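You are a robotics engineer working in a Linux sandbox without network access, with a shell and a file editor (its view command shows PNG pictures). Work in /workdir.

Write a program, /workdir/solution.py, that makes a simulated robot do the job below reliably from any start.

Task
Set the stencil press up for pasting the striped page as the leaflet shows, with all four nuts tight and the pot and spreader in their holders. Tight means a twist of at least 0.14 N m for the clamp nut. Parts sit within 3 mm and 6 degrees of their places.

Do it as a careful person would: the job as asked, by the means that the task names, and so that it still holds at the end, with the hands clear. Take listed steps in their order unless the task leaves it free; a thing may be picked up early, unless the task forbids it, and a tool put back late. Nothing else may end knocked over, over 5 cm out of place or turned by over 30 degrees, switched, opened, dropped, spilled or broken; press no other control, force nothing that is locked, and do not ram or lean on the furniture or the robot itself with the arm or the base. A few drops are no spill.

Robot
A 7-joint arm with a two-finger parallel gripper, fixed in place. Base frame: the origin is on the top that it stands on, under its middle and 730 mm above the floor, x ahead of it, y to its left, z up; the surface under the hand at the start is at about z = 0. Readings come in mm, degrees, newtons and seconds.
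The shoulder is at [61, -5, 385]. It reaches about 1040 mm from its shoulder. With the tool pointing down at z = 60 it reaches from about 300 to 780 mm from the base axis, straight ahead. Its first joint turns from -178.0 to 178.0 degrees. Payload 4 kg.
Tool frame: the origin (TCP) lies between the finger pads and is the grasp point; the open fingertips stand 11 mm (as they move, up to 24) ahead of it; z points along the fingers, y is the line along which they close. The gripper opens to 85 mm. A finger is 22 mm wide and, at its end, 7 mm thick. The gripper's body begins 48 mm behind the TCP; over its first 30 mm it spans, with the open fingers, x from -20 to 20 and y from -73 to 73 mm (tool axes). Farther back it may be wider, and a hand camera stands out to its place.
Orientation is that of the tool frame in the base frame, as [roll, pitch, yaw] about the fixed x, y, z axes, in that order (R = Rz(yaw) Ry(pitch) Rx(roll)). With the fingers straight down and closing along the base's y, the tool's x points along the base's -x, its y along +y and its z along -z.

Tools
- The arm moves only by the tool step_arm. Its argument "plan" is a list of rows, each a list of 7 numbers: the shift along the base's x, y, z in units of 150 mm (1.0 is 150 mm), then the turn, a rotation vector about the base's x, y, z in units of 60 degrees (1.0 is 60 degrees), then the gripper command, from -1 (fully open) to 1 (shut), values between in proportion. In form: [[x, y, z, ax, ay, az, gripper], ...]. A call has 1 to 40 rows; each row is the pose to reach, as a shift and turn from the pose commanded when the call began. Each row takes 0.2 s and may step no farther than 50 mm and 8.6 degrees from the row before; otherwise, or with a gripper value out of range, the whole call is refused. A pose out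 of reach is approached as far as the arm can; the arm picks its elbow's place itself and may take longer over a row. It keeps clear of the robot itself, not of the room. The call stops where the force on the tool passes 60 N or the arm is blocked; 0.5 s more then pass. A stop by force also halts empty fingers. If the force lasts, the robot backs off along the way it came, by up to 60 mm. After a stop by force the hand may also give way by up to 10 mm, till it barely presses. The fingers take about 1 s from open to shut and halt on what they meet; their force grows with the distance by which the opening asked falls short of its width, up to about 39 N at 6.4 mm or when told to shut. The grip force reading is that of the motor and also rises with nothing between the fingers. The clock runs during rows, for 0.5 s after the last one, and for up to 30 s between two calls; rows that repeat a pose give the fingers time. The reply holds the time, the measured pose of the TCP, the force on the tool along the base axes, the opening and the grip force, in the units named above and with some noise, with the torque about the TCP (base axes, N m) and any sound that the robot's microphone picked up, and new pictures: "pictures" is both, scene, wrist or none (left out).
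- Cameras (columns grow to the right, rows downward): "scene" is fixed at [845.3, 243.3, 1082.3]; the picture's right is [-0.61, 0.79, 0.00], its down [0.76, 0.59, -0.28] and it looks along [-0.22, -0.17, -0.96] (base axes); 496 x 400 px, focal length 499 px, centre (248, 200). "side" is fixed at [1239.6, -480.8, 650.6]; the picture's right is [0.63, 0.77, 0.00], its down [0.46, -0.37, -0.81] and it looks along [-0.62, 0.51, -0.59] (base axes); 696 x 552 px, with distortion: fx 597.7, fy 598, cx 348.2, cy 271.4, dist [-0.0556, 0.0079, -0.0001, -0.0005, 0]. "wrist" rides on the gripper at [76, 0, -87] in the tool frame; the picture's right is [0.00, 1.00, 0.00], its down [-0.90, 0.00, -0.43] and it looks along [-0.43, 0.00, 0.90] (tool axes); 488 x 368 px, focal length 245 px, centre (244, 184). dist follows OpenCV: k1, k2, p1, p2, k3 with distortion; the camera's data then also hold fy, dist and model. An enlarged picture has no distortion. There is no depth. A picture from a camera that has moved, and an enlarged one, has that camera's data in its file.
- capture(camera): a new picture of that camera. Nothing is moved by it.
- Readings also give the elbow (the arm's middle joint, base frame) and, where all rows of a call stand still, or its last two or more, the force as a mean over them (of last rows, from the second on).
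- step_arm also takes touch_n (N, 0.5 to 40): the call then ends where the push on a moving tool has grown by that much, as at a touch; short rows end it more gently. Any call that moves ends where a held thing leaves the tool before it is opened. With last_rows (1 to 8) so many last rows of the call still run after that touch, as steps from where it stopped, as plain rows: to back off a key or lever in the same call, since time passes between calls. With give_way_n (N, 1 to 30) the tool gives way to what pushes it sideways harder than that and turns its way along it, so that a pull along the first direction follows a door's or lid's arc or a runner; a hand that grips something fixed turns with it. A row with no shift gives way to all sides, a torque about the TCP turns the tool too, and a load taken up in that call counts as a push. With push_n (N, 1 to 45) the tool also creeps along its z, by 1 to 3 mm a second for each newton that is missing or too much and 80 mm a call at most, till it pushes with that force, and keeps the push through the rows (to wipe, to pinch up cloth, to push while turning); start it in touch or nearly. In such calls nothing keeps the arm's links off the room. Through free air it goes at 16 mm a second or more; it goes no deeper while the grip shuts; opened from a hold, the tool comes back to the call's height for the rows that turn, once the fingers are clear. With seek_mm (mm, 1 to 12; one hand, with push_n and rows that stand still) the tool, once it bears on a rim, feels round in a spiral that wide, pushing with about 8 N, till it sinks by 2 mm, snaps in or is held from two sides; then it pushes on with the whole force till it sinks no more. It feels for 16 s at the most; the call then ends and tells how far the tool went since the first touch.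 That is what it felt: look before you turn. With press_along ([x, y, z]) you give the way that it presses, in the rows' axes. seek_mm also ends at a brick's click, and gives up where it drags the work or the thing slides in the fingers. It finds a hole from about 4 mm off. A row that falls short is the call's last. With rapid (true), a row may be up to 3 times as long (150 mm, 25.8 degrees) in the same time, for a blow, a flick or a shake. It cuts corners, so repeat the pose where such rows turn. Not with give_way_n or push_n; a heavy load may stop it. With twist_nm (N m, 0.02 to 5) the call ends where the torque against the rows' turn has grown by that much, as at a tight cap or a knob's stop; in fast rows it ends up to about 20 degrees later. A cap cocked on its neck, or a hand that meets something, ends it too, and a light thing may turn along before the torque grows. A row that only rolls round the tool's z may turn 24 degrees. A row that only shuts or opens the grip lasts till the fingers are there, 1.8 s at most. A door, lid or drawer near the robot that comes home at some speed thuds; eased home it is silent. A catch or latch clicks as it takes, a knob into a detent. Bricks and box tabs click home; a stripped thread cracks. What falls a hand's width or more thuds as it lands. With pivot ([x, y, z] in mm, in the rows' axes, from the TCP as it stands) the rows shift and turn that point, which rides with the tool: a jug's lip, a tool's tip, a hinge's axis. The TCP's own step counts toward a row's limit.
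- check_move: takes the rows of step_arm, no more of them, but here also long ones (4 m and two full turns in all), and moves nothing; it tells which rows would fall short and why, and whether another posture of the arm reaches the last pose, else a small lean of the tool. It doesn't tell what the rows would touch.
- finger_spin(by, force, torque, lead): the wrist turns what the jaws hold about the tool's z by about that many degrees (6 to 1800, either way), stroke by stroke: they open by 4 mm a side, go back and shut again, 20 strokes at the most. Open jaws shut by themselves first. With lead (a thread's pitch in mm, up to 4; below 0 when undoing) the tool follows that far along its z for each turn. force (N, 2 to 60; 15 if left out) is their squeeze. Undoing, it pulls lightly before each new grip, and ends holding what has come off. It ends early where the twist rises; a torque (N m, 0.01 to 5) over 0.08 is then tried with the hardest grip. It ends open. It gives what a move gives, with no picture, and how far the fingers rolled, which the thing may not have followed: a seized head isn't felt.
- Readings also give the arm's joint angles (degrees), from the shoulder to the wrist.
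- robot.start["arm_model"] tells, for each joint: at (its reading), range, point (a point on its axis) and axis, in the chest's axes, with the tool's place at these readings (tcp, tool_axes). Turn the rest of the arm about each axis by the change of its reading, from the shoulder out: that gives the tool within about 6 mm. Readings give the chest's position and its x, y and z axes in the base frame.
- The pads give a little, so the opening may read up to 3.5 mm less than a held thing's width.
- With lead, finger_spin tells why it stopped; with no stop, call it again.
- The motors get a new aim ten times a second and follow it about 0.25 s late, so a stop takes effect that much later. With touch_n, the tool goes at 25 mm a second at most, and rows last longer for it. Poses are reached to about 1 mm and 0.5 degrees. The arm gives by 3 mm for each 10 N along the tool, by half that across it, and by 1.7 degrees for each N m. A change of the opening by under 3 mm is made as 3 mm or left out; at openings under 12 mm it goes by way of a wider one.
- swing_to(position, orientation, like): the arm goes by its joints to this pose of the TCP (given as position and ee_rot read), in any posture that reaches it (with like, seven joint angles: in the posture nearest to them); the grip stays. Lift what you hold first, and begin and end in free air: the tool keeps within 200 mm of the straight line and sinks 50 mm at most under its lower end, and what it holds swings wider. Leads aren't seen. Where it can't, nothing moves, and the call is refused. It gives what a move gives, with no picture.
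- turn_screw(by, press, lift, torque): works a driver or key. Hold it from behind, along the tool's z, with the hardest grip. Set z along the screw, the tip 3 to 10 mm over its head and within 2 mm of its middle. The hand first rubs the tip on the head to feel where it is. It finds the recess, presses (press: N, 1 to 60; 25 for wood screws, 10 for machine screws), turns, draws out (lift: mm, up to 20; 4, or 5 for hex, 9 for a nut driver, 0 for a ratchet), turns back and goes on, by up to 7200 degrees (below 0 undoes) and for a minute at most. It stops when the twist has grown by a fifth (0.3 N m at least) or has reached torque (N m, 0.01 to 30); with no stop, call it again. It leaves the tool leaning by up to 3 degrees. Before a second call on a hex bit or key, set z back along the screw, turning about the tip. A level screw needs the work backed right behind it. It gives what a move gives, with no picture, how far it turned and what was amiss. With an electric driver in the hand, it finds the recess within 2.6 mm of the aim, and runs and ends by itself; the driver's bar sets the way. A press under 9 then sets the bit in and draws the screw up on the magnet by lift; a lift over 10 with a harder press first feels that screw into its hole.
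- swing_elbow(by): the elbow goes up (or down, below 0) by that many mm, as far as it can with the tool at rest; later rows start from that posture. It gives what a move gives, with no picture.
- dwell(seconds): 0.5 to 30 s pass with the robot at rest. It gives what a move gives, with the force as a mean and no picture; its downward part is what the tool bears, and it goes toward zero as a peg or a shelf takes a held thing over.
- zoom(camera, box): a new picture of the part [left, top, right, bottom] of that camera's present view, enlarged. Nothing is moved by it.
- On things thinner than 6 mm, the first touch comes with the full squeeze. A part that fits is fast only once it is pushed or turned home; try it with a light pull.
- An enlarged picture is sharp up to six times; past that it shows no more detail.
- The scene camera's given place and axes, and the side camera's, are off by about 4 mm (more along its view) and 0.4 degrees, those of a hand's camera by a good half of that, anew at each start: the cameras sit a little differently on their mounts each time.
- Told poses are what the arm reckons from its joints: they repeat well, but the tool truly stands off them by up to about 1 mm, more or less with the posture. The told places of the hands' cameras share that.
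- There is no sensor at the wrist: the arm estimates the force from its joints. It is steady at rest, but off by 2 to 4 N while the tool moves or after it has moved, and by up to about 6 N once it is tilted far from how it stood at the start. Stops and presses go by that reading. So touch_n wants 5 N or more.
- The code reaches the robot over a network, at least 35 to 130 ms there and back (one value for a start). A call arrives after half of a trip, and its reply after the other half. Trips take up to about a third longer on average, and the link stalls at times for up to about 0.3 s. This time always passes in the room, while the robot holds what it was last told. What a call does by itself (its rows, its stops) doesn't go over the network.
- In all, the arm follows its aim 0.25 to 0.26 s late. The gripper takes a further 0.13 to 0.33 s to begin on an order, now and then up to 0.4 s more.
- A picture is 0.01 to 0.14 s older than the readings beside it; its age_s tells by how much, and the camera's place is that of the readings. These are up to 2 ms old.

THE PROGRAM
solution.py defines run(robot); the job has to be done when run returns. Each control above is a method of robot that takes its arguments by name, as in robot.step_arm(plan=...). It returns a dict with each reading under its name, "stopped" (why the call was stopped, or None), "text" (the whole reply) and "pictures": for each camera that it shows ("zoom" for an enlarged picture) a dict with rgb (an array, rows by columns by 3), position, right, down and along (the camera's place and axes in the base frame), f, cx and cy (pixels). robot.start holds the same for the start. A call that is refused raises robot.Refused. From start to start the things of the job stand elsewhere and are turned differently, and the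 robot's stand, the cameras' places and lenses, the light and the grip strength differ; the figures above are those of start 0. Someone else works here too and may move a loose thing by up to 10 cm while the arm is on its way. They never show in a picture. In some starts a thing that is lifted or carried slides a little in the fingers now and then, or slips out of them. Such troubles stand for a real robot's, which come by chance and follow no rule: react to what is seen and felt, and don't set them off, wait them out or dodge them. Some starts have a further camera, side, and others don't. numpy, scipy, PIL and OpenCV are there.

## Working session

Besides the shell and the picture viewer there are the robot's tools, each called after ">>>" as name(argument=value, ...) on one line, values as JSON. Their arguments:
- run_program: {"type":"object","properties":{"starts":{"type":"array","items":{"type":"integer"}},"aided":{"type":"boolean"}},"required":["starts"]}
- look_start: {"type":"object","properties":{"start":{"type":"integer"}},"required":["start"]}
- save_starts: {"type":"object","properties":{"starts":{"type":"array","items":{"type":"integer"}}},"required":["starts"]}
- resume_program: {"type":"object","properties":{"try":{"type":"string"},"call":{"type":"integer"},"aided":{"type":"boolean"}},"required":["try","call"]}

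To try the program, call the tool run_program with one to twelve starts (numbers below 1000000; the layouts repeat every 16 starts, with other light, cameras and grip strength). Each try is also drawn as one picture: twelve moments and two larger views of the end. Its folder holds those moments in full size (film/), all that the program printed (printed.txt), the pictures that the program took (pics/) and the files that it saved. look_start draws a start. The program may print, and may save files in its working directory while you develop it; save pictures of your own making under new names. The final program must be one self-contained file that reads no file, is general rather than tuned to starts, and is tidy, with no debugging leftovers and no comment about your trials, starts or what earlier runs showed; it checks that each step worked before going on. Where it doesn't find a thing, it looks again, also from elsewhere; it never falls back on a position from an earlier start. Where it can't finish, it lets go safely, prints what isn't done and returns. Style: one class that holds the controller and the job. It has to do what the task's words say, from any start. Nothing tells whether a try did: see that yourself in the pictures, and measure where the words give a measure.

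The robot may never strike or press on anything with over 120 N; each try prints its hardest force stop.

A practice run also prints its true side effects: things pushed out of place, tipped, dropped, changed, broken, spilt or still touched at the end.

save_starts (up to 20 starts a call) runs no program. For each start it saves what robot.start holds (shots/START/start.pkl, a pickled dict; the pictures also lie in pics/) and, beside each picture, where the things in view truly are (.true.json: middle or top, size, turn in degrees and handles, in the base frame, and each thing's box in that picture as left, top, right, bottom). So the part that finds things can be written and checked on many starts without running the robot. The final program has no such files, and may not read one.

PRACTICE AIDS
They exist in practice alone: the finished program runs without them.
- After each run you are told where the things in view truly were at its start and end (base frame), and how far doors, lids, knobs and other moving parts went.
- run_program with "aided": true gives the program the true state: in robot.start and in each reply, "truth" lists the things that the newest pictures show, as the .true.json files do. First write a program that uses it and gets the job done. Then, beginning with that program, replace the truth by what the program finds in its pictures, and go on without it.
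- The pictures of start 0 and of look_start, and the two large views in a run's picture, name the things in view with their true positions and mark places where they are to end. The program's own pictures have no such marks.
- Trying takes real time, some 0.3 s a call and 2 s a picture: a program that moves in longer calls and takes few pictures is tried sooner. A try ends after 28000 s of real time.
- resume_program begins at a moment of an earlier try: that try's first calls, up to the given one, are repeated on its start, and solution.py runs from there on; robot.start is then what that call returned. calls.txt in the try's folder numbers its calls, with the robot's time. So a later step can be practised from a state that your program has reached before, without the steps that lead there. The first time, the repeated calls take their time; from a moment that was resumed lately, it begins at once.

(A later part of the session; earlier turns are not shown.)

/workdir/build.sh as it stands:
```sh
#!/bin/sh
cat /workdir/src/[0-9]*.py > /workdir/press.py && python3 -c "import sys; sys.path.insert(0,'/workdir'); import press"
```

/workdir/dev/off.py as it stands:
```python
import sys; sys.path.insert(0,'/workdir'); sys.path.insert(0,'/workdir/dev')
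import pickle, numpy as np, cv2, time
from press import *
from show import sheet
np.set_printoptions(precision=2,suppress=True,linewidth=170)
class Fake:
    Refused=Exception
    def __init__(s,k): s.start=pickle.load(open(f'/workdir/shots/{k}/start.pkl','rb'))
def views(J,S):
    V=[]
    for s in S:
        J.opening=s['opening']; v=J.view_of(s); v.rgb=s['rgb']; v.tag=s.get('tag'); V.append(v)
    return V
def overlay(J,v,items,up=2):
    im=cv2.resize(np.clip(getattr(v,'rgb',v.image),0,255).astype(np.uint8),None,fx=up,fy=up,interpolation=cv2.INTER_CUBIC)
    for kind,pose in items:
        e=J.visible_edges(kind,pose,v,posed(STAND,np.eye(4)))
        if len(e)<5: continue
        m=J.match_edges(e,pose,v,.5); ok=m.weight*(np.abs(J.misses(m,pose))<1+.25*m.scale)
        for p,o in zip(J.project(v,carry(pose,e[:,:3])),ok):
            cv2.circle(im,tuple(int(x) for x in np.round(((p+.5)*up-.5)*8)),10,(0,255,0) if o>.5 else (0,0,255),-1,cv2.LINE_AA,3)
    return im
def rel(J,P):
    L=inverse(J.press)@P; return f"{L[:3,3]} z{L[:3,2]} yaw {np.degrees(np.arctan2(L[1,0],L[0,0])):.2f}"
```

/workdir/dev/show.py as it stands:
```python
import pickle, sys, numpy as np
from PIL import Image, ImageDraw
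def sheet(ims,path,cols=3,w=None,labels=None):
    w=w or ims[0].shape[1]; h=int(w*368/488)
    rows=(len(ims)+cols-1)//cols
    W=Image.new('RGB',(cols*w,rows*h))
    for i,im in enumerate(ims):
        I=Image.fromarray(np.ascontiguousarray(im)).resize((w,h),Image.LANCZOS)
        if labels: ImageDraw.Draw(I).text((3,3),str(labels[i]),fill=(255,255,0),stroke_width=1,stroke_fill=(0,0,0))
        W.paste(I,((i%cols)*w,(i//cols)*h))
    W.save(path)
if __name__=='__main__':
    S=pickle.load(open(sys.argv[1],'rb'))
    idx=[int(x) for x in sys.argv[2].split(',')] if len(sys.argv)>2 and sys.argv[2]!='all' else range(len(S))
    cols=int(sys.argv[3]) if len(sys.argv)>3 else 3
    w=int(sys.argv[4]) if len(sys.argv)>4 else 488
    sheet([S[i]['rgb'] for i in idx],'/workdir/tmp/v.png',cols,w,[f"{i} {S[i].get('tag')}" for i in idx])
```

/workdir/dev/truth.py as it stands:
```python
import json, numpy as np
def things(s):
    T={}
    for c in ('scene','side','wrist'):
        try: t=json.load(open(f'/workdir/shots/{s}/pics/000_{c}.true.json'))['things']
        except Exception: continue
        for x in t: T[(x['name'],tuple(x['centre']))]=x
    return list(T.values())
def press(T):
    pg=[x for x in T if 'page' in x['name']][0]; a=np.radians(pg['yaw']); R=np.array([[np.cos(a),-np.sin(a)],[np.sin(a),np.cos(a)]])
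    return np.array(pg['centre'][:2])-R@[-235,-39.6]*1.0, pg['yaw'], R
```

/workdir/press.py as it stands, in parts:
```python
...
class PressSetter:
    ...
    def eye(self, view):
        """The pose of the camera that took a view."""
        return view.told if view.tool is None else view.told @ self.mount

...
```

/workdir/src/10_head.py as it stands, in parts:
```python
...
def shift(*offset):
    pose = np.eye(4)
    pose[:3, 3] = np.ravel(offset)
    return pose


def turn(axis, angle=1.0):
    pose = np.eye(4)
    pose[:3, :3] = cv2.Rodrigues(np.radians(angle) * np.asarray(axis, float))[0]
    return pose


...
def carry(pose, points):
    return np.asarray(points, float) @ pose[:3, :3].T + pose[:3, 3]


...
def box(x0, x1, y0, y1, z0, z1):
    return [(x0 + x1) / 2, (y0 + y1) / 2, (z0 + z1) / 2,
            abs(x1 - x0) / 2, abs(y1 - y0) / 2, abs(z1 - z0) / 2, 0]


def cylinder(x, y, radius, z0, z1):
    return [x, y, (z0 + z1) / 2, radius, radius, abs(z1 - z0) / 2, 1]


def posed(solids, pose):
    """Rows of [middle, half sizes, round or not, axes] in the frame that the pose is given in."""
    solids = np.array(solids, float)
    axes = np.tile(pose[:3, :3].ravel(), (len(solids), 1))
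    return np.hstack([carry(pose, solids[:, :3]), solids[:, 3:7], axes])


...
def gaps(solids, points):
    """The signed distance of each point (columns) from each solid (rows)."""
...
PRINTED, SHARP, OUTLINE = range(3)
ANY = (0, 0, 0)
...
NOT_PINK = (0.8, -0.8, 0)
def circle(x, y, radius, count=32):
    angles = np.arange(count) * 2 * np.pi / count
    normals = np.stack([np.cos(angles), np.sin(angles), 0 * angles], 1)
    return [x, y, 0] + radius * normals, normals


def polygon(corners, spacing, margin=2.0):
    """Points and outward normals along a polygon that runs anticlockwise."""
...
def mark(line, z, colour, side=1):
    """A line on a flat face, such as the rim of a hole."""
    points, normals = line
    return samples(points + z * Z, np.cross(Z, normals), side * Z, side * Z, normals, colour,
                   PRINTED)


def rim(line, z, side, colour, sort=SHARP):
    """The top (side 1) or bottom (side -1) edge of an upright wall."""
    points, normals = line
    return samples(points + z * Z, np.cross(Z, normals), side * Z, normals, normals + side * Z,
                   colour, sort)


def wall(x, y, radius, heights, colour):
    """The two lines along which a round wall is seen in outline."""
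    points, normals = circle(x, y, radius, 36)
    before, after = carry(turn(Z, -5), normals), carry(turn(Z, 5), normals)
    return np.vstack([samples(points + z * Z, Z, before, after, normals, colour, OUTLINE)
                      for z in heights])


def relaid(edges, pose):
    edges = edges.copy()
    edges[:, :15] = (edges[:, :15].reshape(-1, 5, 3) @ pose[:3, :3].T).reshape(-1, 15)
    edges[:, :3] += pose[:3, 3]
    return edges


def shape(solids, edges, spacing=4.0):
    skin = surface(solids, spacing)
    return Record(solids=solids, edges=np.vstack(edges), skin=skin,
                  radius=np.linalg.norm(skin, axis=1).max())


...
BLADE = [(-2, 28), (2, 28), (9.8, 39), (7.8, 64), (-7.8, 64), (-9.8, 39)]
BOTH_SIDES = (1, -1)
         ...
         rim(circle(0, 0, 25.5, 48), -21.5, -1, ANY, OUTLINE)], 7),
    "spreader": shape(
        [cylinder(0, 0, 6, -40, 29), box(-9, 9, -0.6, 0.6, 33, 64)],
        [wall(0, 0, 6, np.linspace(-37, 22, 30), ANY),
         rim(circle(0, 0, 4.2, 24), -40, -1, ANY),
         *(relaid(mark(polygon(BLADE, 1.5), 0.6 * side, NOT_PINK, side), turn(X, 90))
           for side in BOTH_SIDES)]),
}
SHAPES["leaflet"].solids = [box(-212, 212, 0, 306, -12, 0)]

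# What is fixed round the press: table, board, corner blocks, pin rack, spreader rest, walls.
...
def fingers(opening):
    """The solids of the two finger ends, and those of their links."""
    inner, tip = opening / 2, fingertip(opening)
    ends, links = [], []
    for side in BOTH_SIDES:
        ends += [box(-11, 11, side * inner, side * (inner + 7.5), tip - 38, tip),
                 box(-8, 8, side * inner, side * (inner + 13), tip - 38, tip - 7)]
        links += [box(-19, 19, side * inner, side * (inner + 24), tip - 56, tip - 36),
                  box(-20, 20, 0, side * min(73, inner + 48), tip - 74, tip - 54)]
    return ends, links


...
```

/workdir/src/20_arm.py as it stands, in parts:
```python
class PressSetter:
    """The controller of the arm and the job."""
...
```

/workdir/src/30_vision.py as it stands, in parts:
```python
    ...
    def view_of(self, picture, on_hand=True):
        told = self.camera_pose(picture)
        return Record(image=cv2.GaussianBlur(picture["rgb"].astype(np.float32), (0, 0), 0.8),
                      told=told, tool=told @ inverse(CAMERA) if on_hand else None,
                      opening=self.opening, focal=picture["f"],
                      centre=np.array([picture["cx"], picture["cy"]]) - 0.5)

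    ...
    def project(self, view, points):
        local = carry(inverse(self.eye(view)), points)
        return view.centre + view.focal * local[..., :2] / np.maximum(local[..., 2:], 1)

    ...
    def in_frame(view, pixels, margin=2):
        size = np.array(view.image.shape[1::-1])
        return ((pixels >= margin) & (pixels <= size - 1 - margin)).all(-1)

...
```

View /workdir/tmp/v.png

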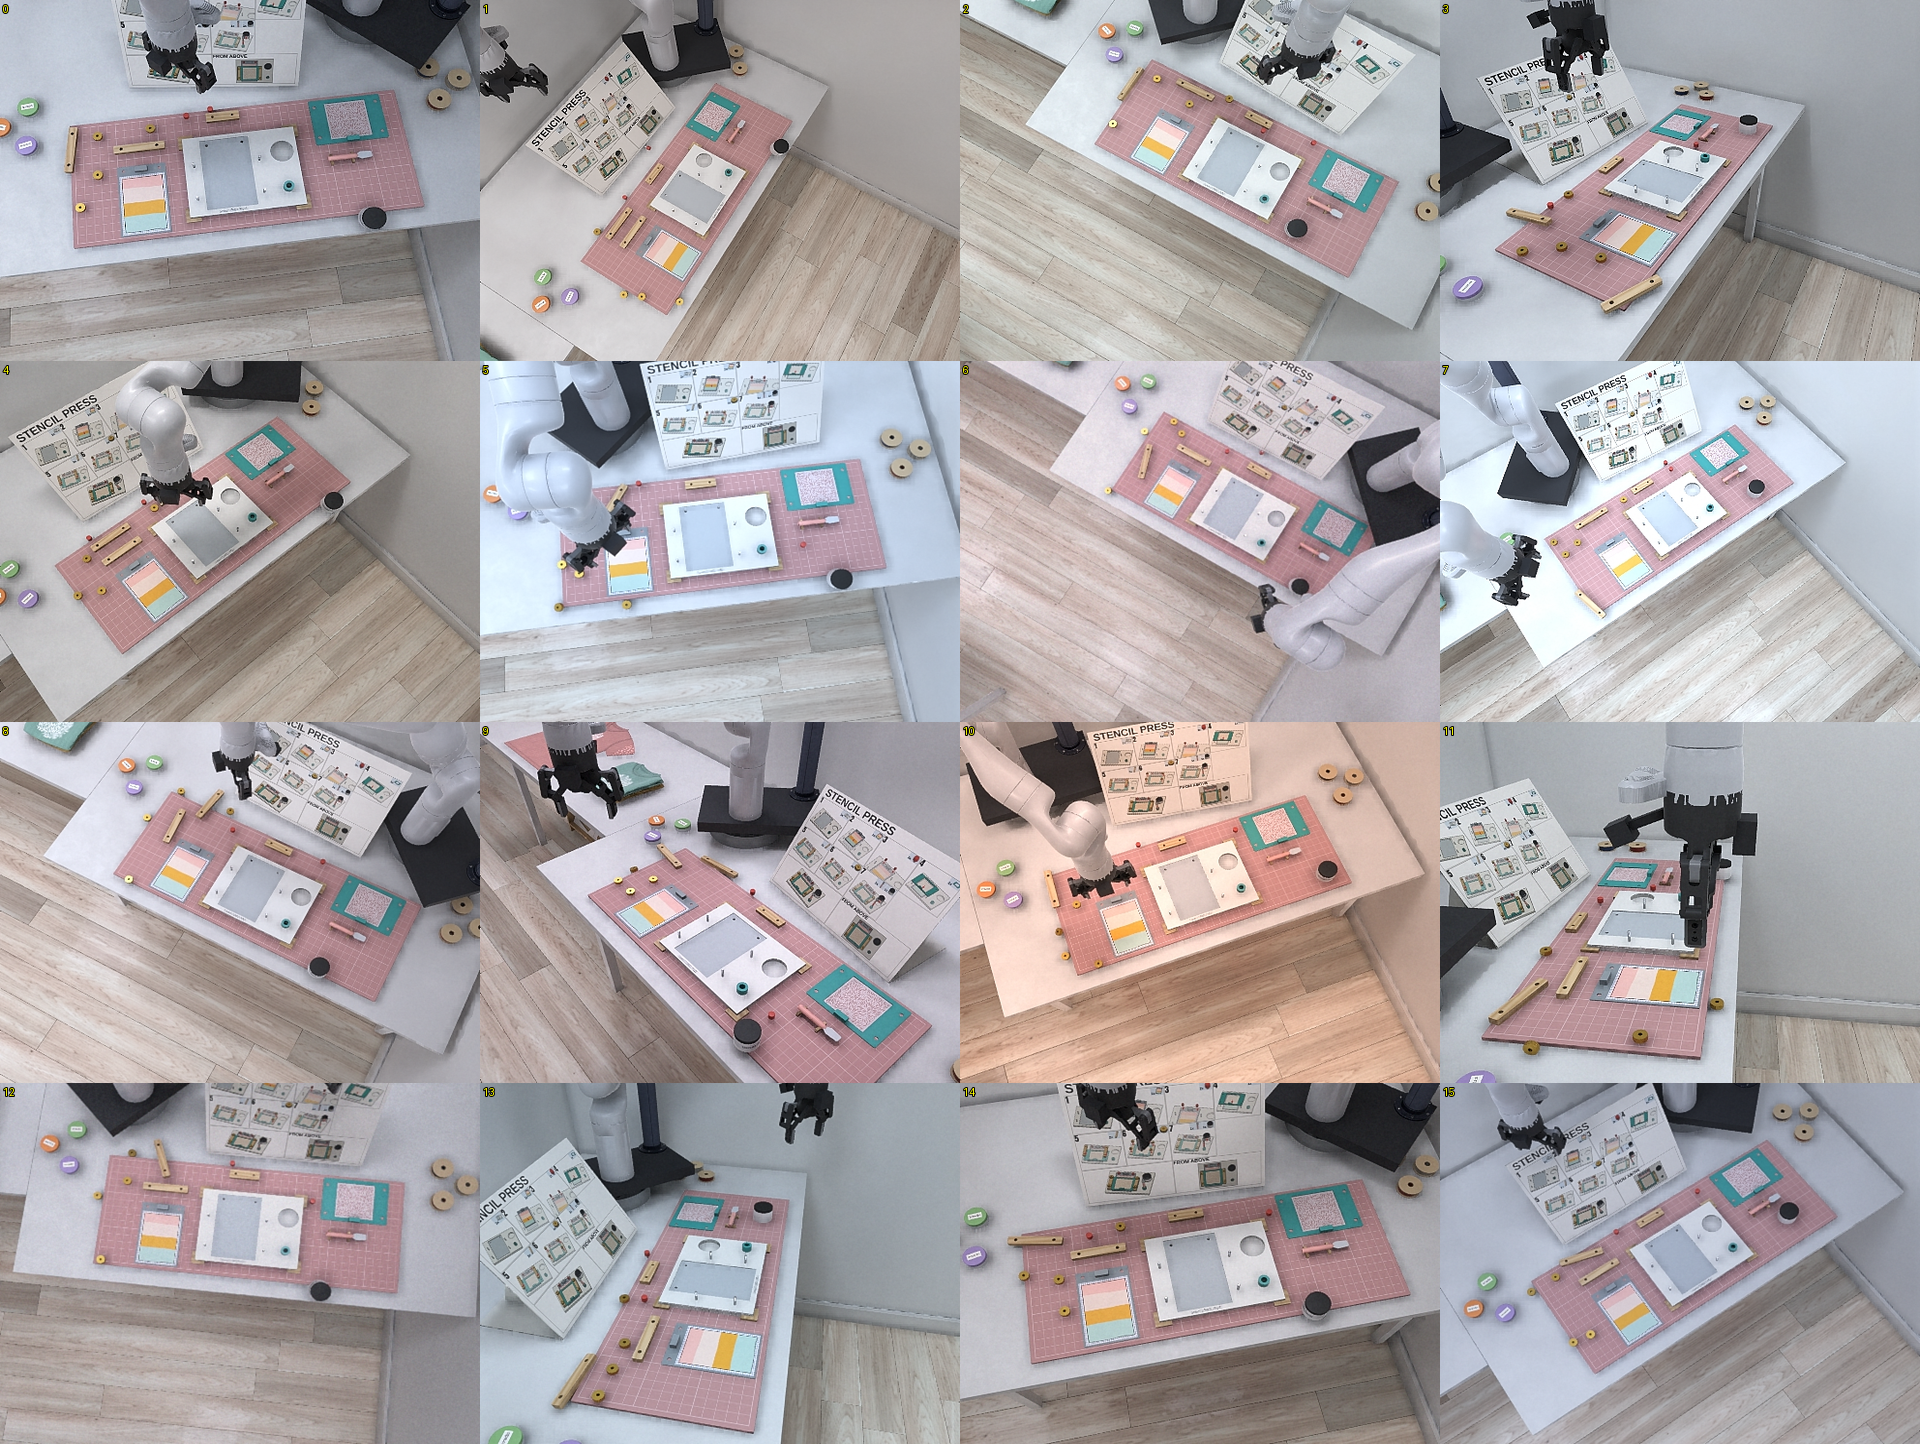

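```bash
cd /workdir; python3 - <<'E'
import re
p='src/10_head.py'; s=open(p).read()
s=s.replace('SHAPES["leaflet"].solids = [box(-212, 212, 0, 306, -12, 0)]\n','')
s=s.replace('''        [cylinder(0, 0, 6, -40, 29), box(-9, 9, -0.6, 0.6, 33, 64)],
        [wall(0, 0, 6, np.linspace(-37, 22, 30), ANY),
         rim(circle(0, 0, 4.2, 24), -40, -1, ANY),
         *(relaid(mark(polygon(BLADE, 1.5), 0.6 * side, NOT_PINK, side), turn(X, 90))
           for side in BOTH_SIDES)]),''','''        [cylinder(0, 0, 6, -39.5, 27), box(-8, 8, -0.8, 0.8, 37, 63.5)],
        [wall(0, 0, 6, np.linspace(-37, 22, 30), ANY),
         rim(circle(0, 0, 4.6, 24), -39.5, -1, ANY, OUTLINE),
         *(relaid(rim(polygon(BLADE, 1.5), 0.9 * side, side, ANY, OUTLINE), turn(X, 90))
           for side in BOTH_SIDES)]),''')
s=s.replace('''        links += [box(-19, 19, side * inner, side * (inner + 24), tip - 56, tip - 36),
                  box(-20, 20, 0, side * min(73, inner + 48), tip - 74, tip - 54)]''','''        links += [box(-19, 19, side * inner, side * (inner + 28), tip - 56, tip - 36),
                  box(-20, 20, 0, side * min(76, inner + 52), -92, tip - 54)]''')
open(p,'w').write(s)
E
cat > src/15_looks.py <<'E'


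# ---------------------------------------------------------------- colours

def ramp(value, low, high):
    return np.clip((value - low) / (high - low), 0, 1)


def tints(colours, spacing):
    """How much each point of a white-balanced plan view is of each of the kit's colours."""
    red, green, blue = np.log(colours + 4).transpose(2, 0, 1)
    warm, cold, light = red - green, blue - green, (red + green + blue) / 3
    around = cv2.medianBlur(np.uint8(np.clip(light * 40, 0, 255)), int(30 / spacing) * 2 + 1) / 40
    brass = ramp(-cold, 0.42, 0.65) * ramp(warm, -0.15, 0)
    return {"pink": ramp(warm + 0.6 * cold, 0.1, 0.25),
            "red": ramp(warm + 0.5 * cold, 0.55, 0.8),
            "brass": brass,
            "wood": ramp(-cold, 0.1, 0.22) * ramp(warm, -0.05, 0.05) * (1 - 0.7 * brass),
            "teal": ramp(-warm, 0.35, 0.6),
            "mint": ramp(-warm, 0.03, 0.12),
            "black": ramp(np.median(light) - light, 0.55, 0.95),
            "bright": ramp(np.abs(light - around), 0.04, 0.14)}


def looks(height, spacing, yaws, *patches):
    """How a thing looks from above: patches of (tint, weight, area, area left out)."""
    return Record(height=height, spacing=spacing, yaws=yaws, patches=patches)


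def patch(x0, x1, y0, y1):
    return box(x0, x1, y0, y1, -99, 99)


def disc(radius):
    return cylinder(0, 0, radius, -99, 99)


def spot(tint, inner, outer):
    return (tint, 1, disc(inner), None), (tint, -0.7, disc(outer + 8), disc(outer))


BOARD_PATCH, PRESS_PATCH = patch(-400, 400, -140, 180), patch(-133, 133, -102, 102)
LOOKS = {
    "press": looks(14, 8, range(0, 360, 3),
                   ("pink", 1, BOARD_PATCH, PRESS_PATCH), ("pink", -0.5, PRESS_PATCH, None),
                   ("pink", -0.6, patch(-440, 440, -180, 220), BOARD_PATCH)),
    "page": looks(11, 3, range(0, 360, 4),
                  ("brass", 0.7, patch(-48, 48, -38, -5), None),
                  ("brass", -0.5, patch(-60, 60, -55, 12), patch(-52, 52, -42, -1)),
                  ("mint", 0.3, patch(-48, 48, -75, -42), None)),
    "stencil": looks(11, 3, range(0, 180, 4),
                     ("teal", 1, patch(-88, 88, -62, 62), patch(-50, 50, -50, 50)),
                     ("teal", -0.5, patch(-100, 100, -74, 74), patch(-88, 88, -62, 62))),
    "bar": looks(16, 2, range(0, 180, 5),
                 ("wood", 1, patch(-9, 9, -58, 58), None),
                 ("wood", -0.4, patch(-22, 22, -72, 72), patch(-13, 13, -62, 62))),
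    "nut": looks(14, 2, [0], *spot("brass", 11, 17)),
    "pin": looks(20, 1.5, [0], *spot("red", 7, 12)),
    "pot": looks(48, 3, [0], *spot("black", 24, 34)),
    "spreader": looks(18, 1.5, range(0, 360, 6),
                      ("bright", 0.5, patch(-38, 26, -4, 4), None),
                      ("bright", 0.5, patch(38, 62, -7, 7), None),
                      ("bright", -0.4, patch(-50, 74, -18, 18), patch(-42, 66, -9, 9)),
                      ("pink", 0.3, patch(-38, 26, -4, 4), None),
                      ("pink", -0.3, patch(38, 62, -7, 7), None)),
}


def plan_grid(x0, x1, y0, y1, spacing, height=0.0):
    xs, ys = np.meshgrid(np.arange(x0, x1 + 0.1, spacing), np.arange(y0, y1 + 0.1, spacing))
    return np.dstack([xs, ys, np.full_like(xs, height, float)])


@lru_cache(maxsize=None)
def stamps(kind, yaw):
    """For each tint, the kernel that picks a thing out of a plan view."""
    look = LOOKS[kind]
    reach = max(np.hypot(abs(area[0]) + area[3], abs(area[1]) + area[4])
                for _, _, area, _ in look.patches)
    reach = np.ceil(reach / look.spacing) * look.spacing
    grid = plan_grid(-reach, reach, -reach, reach, look.spacing)
    kernels = {}
    for tint, weight, *areas in look.patches:
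        solids = posed([area for area in areas if area], turn(Z, yaw))
        inside = (gaps(solids, grid.reshape(-1, 3)) <= 0).reshape(-1, *grid.shape[:2])
        mask = inside[0] & ~inside[1:].any(0)
        kernels[tint] = kernels.get(tint, 0) + np.float32(weight * mask / mask.sum())
    return kernels
E
cat > src/40_find.py <<'E'

    # ------------------------------------------------------------ finding things

    def sightings(self, kind, view, frame, region, least, count):
        """Where a thing's colours show in a region of a level frame, the best places first."""
        look = LOOKS[kind]
        grid = plan_grid(*region, look.spacing, look.height)
        pixels = self.project(view, carry(frame, grid))
        valid = self.in_frame(view, pixels)
        if valid.sum() < 100:
            return []
        colours = self.colours(view.image, pixels) / self.white
        colours[~valid] = np.median(colours[valid].mean(1))
        maps = {tint: np.float32(share * valid)
                for tint, share in tints(np.float32(colours), look.spacing).items()}
        scores = np.array([sum(cv2.filter2D(maps[tint], -1, kernel, borderType=cv2.BORDER_CONSTANT)
                               for tint, kernel in stamps(kind, yaw).items())
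                           for yaw in look.yaws]) * valid
        best, found = scores.max(0), []
        while len(found) < count and best.max() > least:
            row, column = np.unravel_index(best.argmax(), best.shape)
            yaw = look.yaws[scores[:, row, column].argmax()]
            found.append(frame @ shift(grid[row, column]) @ turn(Z, yaw))
            self.last_scores.append(best.max())
            own = posed([look.patches[0][2]], shift(grid[row, column]) @ turn(Z, yaw))
            best[gaps(own, grid.reshape(-1, 3)).reshape(best.shape) < 10] = 0
        return found
E
./build.sh; cat > tmp/t2.py <<'E'
import sys; sys.path.insert(0,'/workdir/dev')
from off import *
import truth
for k in range(16):
    J=PressSetter(Fake(k)); T=truth.things(k); pr=[x for x in T if x['name']=='stencil press'][0]
    for cam in ('scene','side'):
        v=J.view_of(J.robot.start['pictures'][cam],False); J.last_scores=[]
        m=np.median(v.image.reshape(-1,3),0); J.white=m/m.mean()
        t=time.time(); f=J.sightings('press',v,np.eye(4),(-300,1200,-900,900),.05,2)
        print(k,cam,np.array(J.last_scores),f[0][:2,3]-pr['centre'][:2],round(np.degrees(np.arctan2(f[0][1,0],f[0][0,0]))-pr['yaw']),round(time.time()-t,1),end=' | ')
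    print()
E
python3 tmp/t2.py
```

```text
0 scene [0.35 0.14] [4. 5.] 0 0.9 | 0 side [0.56 0.2 ] [ 4. -3.] 0 0.3 | Traceback (most recent call last):
  File "/workdir/tmp/t2.py", line 5, in <module>
    J=PressSetter(Fake(k)); T=truth.things(k); pr=[x for x in T if x['name']=='stencil press'][0]
                                                  ~~~~~~~~~~~~~~~~~~~~~~~~~~~~~~~~~~~~~~~~~~~~^^^
IndexError: list index out of range
```

```bash
cd /workdir; python3 - <<'E'
import sys; sys.path.insert(0,'dev'); import truth
print(sorted(set(x['name'] for k in range(16) for x in truth.things(k))))
print([k for k in range(16) if not any(x['name']=='stencil press' for x in truth.things(k))])
E
sed -i "s/pr=\[x for x in T if x\['name'\]=='stencil press'\]\[0\]/c,y,_=truth.press(T); pr=dict(centre=list(c),yaw=y)/" tmp/t2.py; python3 tmp/t2.py
```

```text
['clamp bar', 'clamp nut', 'framed leaf stencil', 'mounted striped page', 'pink paste spreader', 'pink project board', 'press leaflet', 'red register pin', 'red ribbon reel', 'sealed paste pot', 'shut green tin', 'shut orange tin', 'shut purple tin', 'stencil press']
[1, 7, 11, 12, 15]
0 scene [0.35 0.14] [4.17 4.83] 0 1.0 | 0 side [0.56 0.2 ] [ 4.17 -3.17] 0 0.3 | 
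1 scene [0.57 0.22] [-0.83 -7.17] 0 0.3 | 1 side [0.59 0.23] [15.17 -7.17] 0 0.3 | 
2 scene [0.63 0.24] [-9.17  5.83] 0 0.3 | 2 side [0.56 0.2 ] [-1.17 -2.17] 0 0.3 | 
3 scene [0.5  0.23] [7.6 2. ] 0 0.3 | 3 side [0.53 0.23] [15.6 -6. ] 0 0.3 | 
4 scene [0.55 0.25] [-0.83  8.83] 0 0.3 | 4 side [0.57 0.23] [7.17 0.83] 0 0.3 | 
5 scene [0.47 0.22] [ 4.83 -3.17] 0 0.3 | 5 side [0.55 0.22] [  4.83 -11.17] 0 0.3 | 
6 scene [0.51 0.21] [-1.83  8.83] 0 0.3 | 6 side [0.48 0.2 ] [6.17 0.83] 0 0.3 | 
7 scene [0.46 0.18] [4.83 4.83] 0 0.3 | 7 side [0.49 0.2 ] [ -3.17 -11.17] 0 0.3 | 
8 scene [0.6  0.24] [3.17 4.83] 0 0.3 | 8 side [0.52 0.22] [11.17 -3.17] 0 0.3 | 
9 scene [0.25 0.1 ] [ 6.83 -2.17] 0 0.3 | 9 side [0.44 0.21] [-25.17  29.83] -180 0.3 | 
10 scene [0.48 0.21] [-0.4 -6. ] 0 0.3 | 10 side [0.47 0.21] [ 7.6 -6. ] 0 0.3 | 
11 scene [0.36 0.18] [ -4.4 -14. ] 0 0.3 | 11 side [0.53 0.23] [  3.6 -14. ] 0 0.3 | 
12 scene [0.46 0.18] [ 6.83 -2.17] 0 0.3 | 12 side [0.49 0.23] [  6.83 -10.17] 0 0.3 | 
13 scene [0.48 0.17] [ -4.83 -11.17] 0 0.3 | 13 side [0.54 0.25] [11.17  4.83] 0 0.3 | 
14 scene [0.2  0.08] [15.17  0.83] 0 0.3 | 14 side [0.49 0.17] [7.17 0.83] 0 0.3 | 
15 scene [0.53 0.21] [-12.83  14.83] 0 0.3 | 15 side [0.51 0.22] [11.17 -1.17] 0 0.3 | 
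```

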